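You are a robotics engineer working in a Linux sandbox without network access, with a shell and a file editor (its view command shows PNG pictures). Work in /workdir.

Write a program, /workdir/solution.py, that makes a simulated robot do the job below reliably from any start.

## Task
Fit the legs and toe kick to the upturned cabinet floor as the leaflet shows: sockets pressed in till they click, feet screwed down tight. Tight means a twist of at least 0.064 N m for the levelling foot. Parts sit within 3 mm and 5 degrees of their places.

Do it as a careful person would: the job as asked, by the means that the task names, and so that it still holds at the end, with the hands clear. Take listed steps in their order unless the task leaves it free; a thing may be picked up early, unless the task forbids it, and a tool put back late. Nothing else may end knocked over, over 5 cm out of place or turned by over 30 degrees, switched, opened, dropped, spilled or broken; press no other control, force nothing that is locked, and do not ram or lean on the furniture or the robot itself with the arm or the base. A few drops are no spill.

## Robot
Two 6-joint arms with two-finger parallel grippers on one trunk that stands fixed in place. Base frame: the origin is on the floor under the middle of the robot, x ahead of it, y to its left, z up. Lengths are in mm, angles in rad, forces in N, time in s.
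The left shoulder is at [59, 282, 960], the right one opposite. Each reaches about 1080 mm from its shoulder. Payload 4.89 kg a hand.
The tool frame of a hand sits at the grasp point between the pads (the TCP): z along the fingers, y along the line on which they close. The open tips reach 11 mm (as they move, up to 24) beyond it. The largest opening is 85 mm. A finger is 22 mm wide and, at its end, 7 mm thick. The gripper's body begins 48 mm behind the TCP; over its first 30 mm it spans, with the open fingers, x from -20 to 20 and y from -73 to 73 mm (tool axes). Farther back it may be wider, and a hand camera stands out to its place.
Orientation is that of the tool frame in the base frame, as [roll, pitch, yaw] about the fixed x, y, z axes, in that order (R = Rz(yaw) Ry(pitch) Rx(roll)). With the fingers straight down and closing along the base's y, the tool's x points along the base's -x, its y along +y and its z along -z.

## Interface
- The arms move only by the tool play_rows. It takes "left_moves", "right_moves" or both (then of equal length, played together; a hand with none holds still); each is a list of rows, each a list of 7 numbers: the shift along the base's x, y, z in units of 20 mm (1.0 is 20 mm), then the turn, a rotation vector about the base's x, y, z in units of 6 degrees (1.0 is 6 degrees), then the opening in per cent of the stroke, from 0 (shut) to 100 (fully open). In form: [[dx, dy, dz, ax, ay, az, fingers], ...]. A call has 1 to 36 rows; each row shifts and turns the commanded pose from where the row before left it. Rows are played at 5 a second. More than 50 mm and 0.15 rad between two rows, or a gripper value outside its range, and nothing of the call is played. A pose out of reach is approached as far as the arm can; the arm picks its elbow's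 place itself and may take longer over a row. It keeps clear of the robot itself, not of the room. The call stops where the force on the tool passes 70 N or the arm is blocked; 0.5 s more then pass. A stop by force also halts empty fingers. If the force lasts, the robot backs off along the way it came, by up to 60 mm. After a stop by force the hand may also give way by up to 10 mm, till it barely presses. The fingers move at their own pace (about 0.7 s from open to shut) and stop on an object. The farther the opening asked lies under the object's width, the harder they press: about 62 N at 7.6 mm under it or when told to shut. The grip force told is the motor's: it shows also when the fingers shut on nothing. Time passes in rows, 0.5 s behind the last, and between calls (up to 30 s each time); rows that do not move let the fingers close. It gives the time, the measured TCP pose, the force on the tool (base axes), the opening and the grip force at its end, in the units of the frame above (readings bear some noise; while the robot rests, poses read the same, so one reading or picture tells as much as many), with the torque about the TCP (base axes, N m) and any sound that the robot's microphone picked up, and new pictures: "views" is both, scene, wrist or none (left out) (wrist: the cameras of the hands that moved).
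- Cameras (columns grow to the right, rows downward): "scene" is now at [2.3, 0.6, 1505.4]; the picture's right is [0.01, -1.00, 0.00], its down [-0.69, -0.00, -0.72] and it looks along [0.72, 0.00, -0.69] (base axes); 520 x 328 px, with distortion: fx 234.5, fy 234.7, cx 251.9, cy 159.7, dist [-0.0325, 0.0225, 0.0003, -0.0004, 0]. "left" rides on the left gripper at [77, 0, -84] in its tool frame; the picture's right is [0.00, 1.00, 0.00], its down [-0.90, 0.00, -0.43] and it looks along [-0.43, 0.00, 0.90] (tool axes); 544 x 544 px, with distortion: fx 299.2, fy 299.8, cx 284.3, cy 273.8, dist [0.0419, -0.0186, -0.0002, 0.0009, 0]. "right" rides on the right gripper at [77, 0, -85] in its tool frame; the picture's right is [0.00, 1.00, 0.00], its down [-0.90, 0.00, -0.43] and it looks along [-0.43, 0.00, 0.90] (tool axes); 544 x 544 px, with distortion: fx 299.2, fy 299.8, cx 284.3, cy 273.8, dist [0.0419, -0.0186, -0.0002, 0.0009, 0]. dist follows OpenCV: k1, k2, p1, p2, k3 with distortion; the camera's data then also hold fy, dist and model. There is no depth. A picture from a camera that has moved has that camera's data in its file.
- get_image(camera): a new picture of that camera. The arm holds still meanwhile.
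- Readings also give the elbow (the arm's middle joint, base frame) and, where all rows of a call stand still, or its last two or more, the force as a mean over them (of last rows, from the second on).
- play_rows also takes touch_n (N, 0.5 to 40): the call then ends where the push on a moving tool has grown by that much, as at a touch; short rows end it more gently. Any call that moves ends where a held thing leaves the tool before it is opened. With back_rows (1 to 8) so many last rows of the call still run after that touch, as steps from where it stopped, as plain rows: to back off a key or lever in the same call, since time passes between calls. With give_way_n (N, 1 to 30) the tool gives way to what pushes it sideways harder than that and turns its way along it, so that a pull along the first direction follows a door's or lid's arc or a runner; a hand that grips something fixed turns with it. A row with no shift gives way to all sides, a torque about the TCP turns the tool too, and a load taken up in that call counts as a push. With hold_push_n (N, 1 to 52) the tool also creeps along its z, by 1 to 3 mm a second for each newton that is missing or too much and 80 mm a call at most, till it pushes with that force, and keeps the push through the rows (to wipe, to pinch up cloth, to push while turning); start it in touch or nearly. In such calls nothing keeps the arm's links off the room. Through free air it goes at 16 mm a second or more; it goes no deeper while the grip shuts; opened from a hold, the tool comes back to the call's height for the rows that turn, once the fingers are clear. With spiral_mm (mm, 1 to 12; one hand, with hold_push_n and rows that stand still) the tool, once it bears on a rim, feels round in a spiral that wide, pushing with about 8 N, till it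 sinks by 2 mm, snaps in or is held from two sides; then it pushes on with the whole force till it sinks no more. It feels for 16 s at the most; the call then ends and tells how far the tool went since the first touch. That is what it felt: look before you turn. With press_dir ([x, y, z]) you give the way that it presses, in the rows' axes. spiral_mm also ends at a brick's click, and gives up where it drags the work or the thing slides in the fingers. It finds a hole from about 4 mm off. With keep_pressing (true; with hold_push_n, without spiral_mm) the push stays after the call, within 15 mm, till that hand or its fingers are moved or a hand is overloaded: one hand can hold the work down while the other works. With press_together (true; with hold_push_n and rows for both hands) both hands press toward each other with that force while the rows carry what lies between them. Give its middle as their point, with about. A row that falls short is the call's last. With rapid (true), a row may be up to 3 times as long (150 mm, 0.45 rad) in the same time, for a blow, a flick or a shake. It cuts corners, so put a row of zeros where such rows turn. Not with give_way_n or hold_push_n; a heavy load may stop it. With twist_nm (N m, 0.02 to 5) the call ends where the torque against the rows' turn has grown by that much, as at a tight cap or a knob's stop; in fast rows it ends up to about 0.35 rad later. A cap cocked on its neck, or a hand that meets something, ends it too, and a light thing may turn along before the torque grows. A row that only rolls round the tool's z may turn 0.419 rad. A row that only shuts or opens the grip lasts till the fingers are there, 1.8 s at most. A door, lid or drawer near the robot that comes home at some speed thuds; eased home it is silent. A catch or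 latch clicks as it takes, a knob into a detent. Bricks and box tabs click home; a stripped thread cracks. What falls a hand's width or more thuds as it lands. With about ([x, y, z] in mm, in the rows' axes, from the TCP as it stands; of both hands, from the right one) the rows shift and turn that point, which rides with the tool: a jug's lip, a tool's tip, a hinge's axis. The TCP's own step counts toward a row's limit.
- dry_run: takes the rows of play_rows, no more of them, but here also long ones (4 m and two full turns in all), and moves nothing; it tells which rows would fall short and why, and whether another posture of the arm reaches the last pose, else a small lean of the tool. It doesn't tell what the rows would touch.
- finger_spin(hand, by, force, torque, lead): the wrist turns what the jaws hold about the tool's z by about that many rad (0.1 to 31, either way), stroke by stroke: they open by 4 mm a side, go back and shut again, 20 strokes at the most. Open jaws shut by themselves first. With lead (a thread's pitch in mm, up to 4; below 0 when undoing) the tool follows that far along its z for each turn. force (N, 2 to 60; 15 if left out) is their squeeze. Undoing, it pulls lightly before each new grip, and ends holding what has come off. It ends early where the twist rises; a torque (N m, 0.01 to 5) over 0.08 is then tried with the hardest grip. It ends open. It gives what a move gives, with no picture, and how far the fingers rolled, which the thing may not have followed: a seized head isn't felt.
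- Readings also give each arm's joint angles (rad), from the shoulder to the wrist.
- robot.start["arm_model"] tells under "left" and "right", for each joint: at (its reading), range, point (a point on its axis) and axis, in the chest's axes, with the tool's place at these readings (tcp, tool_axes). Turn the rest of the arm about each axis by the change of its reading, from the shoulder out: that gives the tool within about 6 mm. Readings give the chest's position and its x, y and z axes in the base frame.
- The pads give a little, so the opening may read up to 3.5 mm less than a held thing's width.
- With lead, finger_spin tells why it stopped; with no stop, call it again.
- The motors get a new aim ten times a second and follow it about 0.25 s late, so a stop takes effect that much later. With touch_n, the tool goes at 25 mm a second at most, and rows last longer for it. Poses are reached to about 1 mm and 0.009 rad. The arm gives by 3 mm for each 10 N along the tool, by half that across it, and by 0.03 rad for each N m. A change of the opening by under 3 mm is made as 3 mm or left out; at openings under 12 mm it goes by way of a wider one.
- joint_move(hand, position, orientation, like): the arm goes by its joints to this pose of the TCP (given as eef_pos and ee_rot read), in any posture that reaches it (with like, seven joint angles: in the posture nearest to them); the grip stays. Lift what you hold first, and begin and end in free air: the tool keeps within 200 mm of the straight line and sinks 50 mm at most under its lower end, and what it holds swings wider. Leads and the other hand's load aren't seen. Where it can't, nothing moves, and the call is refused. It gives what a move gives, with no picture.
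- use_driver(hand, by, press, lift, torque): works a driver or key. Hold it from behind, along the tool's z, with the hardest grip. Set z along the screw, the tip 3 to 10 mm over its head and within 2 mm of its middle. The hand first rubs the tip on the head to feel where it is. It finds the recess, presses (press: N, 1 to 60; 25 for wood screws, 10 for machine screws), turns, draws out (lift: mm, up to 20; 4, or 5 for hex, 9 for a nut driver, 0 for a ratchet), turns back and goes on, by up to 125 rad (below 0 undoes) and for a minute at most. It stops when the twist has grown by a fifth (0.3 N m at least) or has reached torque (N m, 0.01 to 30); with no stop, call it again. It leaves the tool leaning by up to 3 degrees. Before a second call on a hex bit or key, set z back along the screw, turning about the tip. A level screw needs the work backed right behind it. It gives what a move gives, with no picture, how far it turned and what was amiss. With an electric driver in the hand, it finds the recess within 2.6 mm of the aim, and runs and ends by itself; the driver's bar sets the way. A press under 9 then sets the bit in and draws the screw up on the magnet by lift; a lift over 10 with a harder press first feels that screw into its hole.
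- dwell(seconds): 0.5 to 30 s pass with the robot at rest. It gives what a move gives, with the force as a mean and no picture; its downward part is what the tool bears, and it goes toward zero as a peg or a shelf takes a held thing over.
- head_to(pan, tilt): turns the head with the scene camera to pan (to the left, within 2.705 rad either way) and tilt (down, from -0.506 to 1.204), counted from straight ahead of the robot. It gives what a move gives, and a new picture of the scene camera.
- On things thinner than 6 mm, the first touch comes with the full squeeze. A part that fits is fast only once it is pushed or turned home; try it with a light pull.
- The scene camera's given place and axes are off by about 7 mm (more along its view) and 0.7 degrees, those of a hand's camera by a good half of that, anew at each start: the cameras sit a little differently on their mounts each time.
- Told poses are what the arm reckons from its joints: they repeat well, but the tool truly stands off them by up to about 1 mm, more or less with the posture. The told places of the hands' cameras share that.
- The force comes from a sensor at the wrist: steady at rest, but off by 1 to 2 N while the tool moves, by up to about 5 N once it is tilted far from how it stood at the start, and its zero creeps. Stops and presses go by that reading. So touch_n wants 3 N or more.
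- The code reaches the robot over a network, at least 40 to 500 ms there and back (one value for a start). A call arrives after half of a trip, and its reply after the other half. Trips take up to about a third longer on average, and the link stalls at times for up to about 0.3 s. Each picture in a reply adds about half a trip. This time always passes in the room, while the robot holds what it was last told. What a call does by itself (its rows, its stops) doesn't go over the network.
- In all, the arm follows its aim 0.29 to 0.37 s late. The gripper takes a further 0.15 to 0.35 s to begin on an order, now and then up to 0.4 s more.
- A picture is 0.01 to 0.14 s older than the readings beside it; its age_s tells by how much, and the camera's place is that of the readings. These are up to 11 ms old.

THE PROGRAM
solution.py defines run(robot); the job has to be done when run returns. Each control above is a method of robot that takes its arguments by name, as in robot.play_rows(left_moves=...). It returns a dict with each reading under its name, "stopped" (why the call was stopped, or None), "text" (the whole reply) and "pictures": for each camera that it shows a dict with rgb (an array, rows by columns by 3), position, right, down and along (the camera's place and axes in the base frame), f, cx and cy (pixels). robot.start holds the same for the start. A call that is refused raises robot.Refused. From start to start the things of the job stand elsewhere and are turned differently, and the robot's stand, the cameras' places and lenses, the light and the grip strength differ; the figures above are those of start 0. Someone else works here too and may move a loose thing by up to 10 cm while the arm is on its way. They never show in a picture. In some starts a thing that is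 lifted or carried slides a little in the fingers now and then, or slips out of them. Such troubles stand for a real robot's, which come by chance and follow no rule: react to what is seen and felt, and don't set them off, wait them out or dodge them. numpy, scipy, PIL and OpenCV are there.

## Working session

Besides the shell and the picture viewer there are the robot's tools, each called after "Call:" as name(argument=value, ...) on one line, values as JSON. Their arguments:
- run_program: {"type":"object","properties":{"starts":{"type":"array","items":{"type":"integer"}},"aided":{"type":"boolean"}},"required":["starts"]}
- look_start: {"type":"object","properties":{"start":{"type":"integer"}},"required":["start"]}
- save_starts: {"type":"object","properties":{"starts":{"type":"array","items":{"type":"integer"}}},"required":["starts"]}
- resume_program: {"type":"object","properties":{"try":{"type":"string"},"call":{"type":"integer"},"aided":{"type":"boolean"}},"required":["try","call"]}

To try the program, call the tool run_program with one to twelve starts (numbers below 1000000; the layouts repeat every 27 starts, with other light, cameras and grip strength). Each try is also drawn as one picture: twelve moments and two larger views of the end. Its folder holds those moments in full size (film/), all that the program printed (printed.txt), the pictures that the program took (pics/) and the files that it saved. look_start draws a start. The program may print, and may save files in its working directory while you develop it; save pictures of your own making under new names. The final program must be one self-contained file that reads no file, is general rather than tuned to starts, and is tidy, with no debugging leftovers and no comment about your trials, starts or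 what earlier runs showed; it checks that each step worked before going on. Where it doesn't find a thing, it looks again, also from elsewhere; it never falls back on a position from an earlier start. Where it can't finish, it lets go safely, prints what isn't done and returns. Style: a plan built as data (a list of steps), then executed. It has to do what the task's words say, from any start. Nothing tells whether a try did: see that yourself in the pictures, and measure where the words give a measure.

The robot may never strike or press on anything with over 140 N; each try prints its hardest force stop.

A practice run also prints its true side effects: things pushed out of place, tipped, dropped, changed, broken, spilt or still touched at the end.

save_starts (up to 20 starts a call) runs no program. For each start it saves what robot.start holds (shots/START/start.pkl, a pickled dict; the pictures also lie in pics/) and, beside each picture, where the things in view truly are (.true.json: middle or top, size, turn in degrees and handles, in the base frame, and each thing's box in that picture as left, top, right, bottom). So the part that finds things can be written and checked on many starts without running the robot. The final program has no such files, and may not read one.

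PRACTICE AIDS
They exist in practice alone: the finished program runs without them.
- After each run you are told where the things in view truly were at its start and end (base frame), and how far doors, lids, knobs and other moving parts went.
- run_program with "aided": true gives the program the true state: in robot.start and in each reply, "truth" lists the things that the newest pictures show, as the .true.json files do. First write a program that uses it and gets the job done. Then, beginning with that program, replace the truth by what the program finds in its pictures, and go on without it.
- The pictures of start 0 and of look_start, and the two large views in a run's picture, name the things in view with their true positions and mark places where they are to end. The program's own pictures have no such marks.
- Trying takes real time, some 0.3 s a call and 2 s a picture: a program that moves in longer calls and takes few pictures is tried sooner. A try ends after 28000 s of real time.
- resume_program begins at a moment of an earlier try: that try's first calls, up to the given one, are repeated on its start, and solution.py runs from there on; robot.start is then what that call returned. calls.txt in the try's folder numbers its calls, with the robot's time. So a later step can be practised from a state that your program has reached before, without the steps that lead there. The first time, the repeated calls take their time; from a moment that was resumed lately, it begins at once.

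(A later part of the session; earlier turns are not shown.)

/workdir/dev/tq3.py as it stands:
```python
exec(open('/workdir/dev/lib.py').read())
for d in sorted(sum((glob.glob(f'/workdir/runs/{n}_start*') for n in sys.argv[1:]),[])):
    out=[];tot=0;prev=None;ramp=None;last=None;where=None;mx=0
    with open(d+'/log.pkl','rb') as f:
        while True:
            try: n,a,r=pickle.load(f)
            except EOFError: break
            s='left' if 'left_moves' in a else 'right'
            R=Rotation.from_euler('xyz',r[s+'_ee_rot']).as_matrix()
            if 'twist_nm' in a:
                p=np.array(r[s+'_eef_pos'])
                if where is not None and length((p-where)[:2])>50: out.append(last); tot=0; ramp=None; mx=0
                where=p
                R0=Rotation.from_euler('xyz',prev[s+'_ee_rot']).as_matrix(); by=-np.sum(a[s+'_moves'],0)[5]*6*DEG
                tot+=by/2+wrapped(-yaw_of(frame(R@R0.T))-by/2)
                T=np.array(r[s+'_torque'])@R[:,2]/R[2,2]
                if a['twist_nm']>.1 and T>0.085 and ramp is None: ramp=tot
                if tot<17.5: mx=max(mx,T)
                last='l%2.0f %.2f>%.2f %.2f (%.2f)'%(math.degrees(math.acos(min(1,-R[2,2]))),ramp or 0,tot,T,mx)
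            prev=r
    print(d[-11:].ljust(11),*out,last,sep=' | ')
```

View /workdir/v1.png

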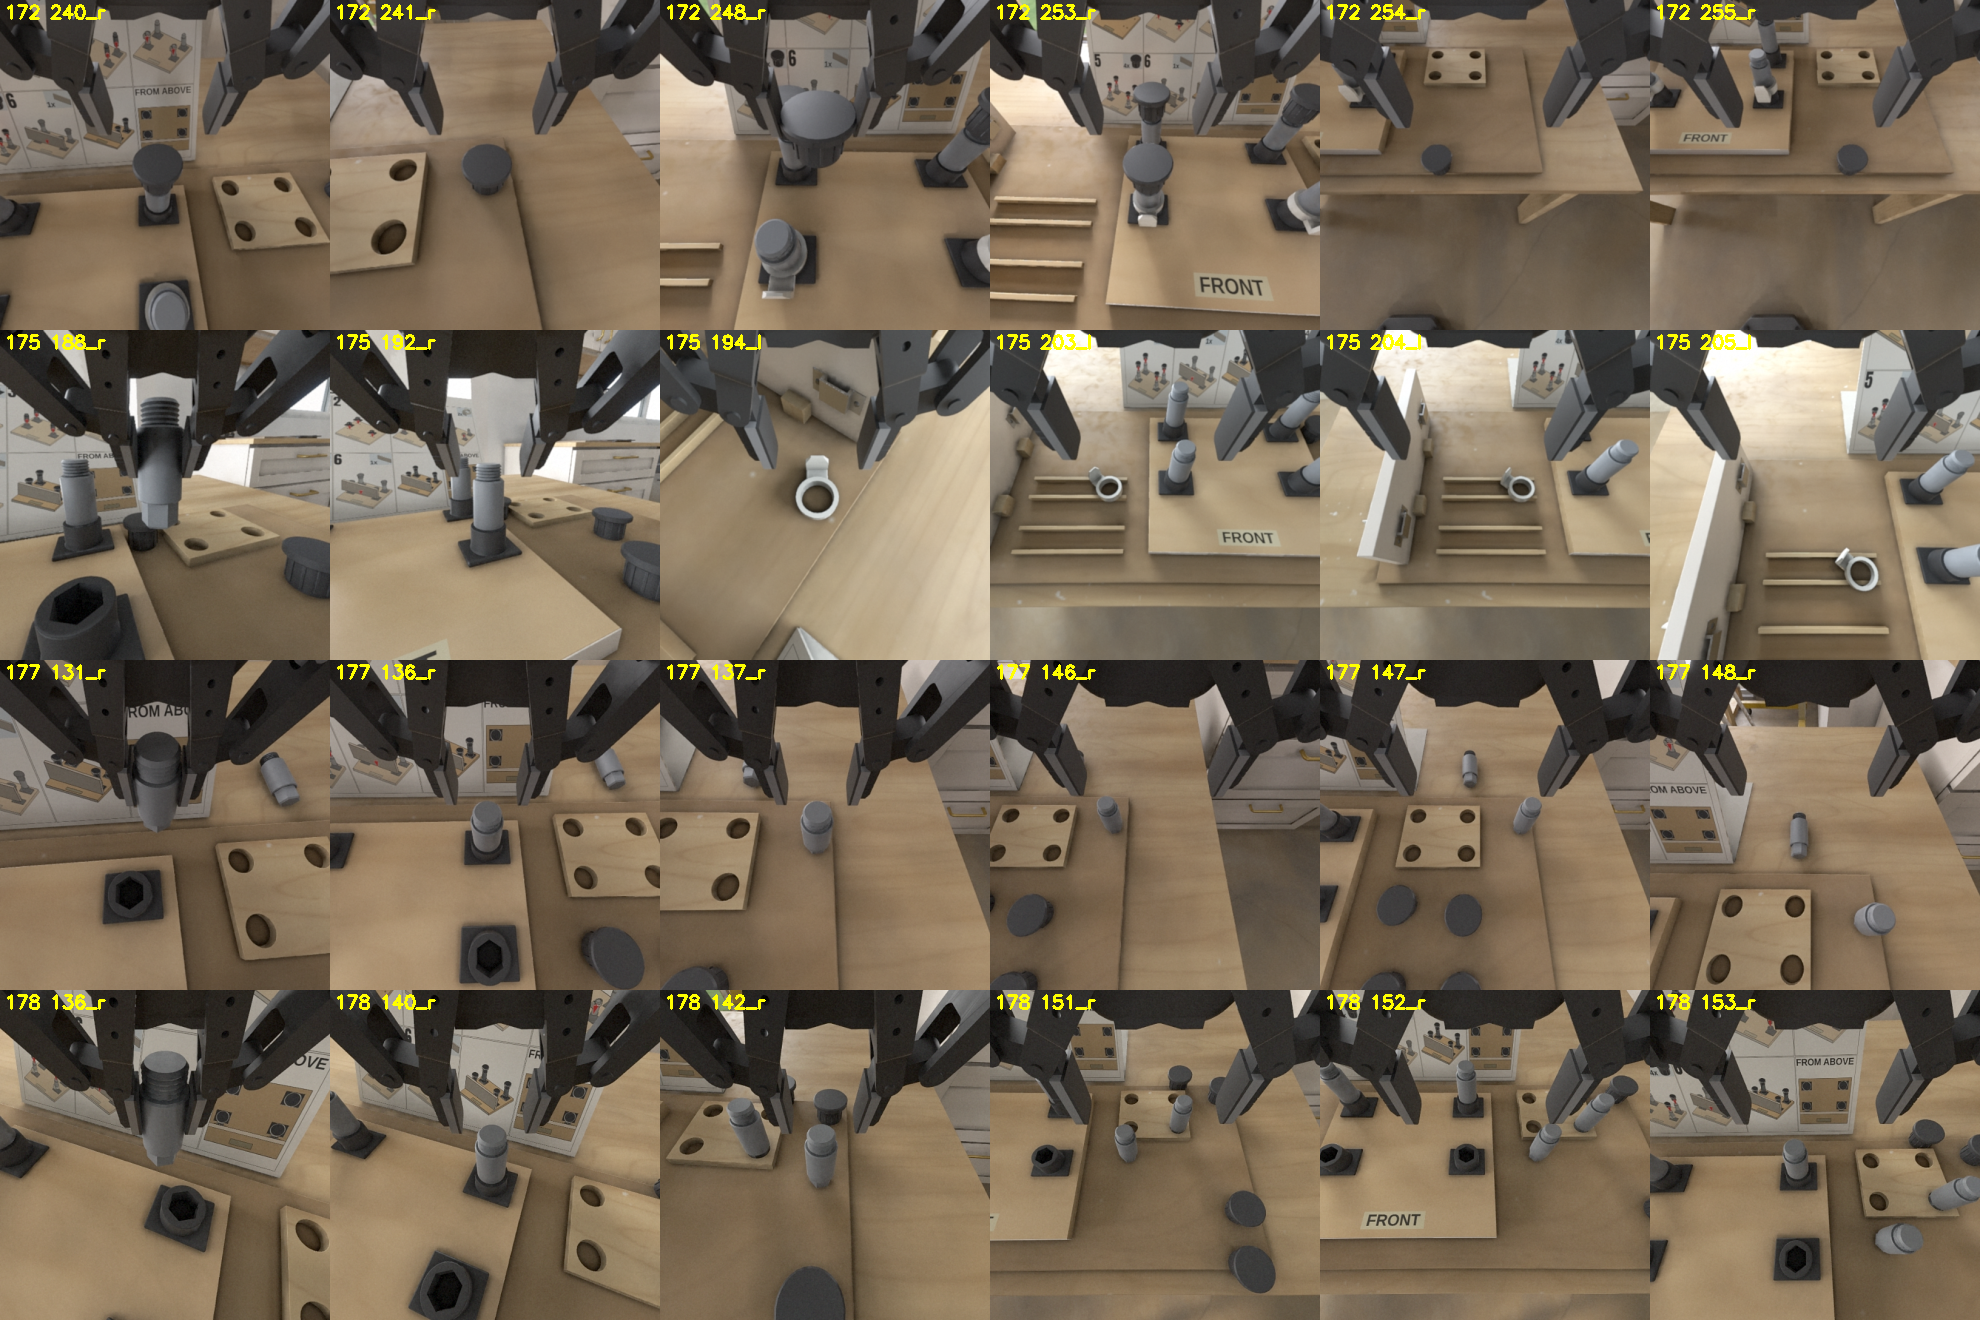

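View /workdir/v2.png

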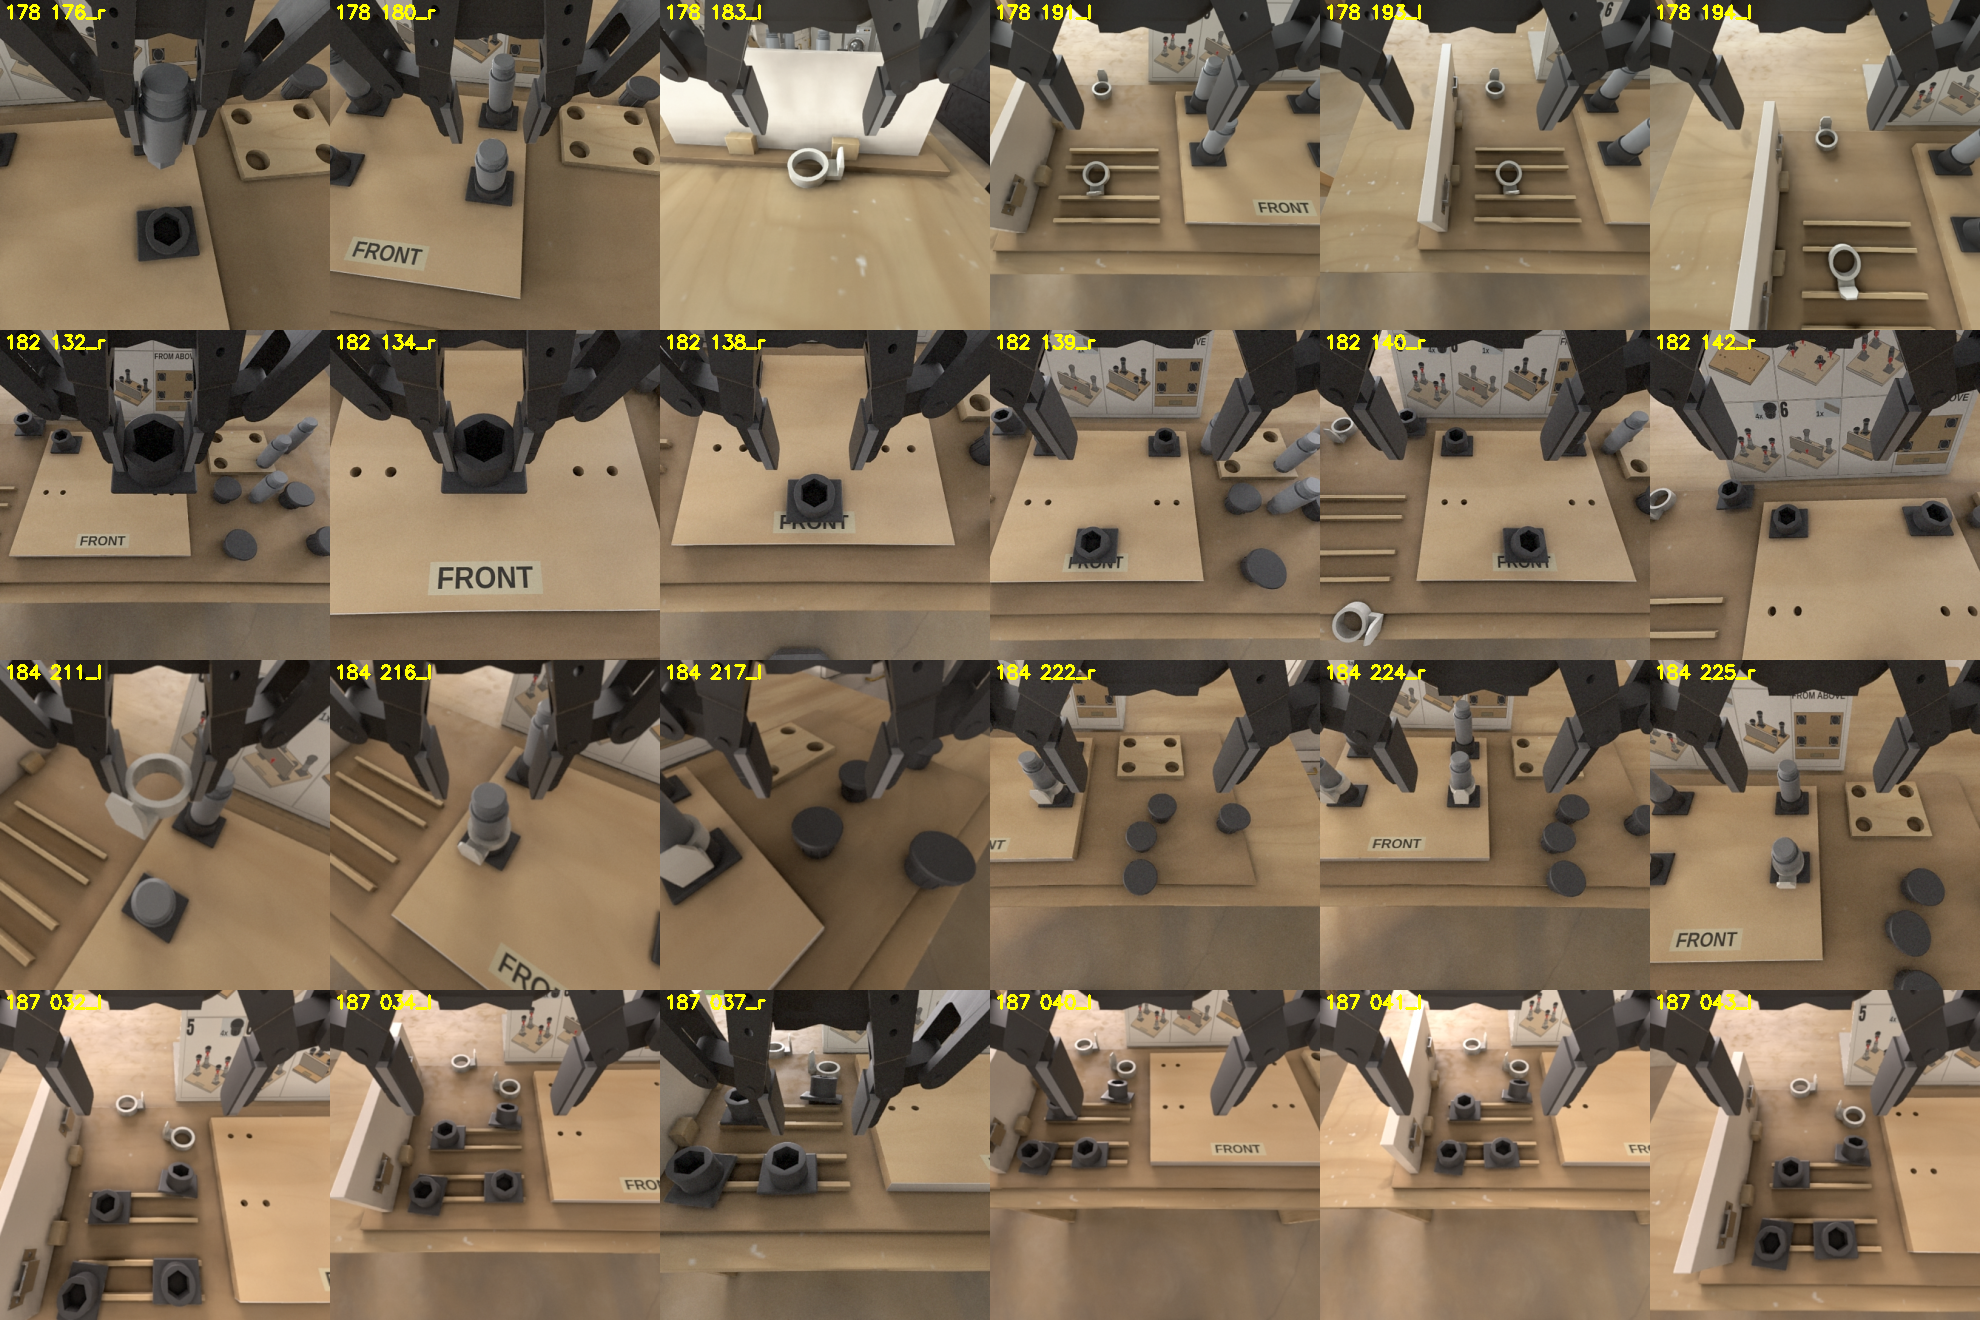

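```bash
cd /workdir && sed -i "s#^\(\s*\)with open(d+'/log.pkl','rb') as f:#\1if not __import__('os').path.exists(d+'/log.pkl'): continue\n\1with open(d+'/log.pkl','rb') as f:#" dev/tq3.py && python dev/tq3.py 023 | tail -5 | cut -c1-170; sed -n 137,147p runs/024_start177/calls.txt | tr '\n' ';'; echo; sed -n 142,152p runs/024_start178/calls.txt | tr '\n' ';'; echo; cat src/*.py | cmp - solution.py && cmp solution.py runs/024_start187/solution.py && echo "solution.py is the tested final build"
```

```text
23_start143 | l 0 18.79>18.99 0.28 (0.02) | l 0 18.71>18.88 0.20 (0.04) | l 0 18.70>18.99 0.34 (0.03) | l 5 17.81>18.92 0.31 (0.08)
23_start144 | l 0 18.71>19.00 0.25 (0.02) | l 1 18.70>18.95 0.16 (0.02) | l 1 18.80>19.00 0.19 (0.03) | l 5 18.80>19.04 0.27 (0.04)
23_start152 | l 1 18.89>18.99 0.14 (0.02) | l 5 18.70>18.94 0.31 (0.02) | l 0 18.69>18.99 0.21 (0.05) | l 0 18.70>18.99 0.26 (0.04)
23_start153 | l 0 18.75>18.99 0.24 (0.03) | l15 3.49>19.00 0.25 (0.16) | l 0 19.00>19.03 0.22 (0.00) | l10 18.94>18.94 0.14 (0.08)
23_start154 | l 0 18.69>18.98 0.28 (0.03) | l 1 18.70>18.99 0.16 (0.03) | l 0 18.69>18.94 0.16 (0.02) | l 5 18.70>18.89 0.22 (0.06)
137 430.9 s play_rows;138 439.1 s play_rows;139 441.6 s play_rows;140 445.5 s play_rows;141 447.5 s play_rows;142 448.9 s play_rows;143 451.0 s play_rows;144 460.1 s play_rows;145 461.5 s play_rows;146 464.8 s play_rows;147 467.1 s play_rows;
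142 426.8 s play_rows;143 431.4 s play_rows;144 434.2 s play_rows;145 435.6 s play_rows;146 437.7 s play_rows;147 442.3 s play_rows;148 446.8 s play_rows;149 449.0 s play_rows;150 452.3 s play_rows;151 454.9 s play_rows;152 456.6 s play_rows;
solution.py is the tested final build
```

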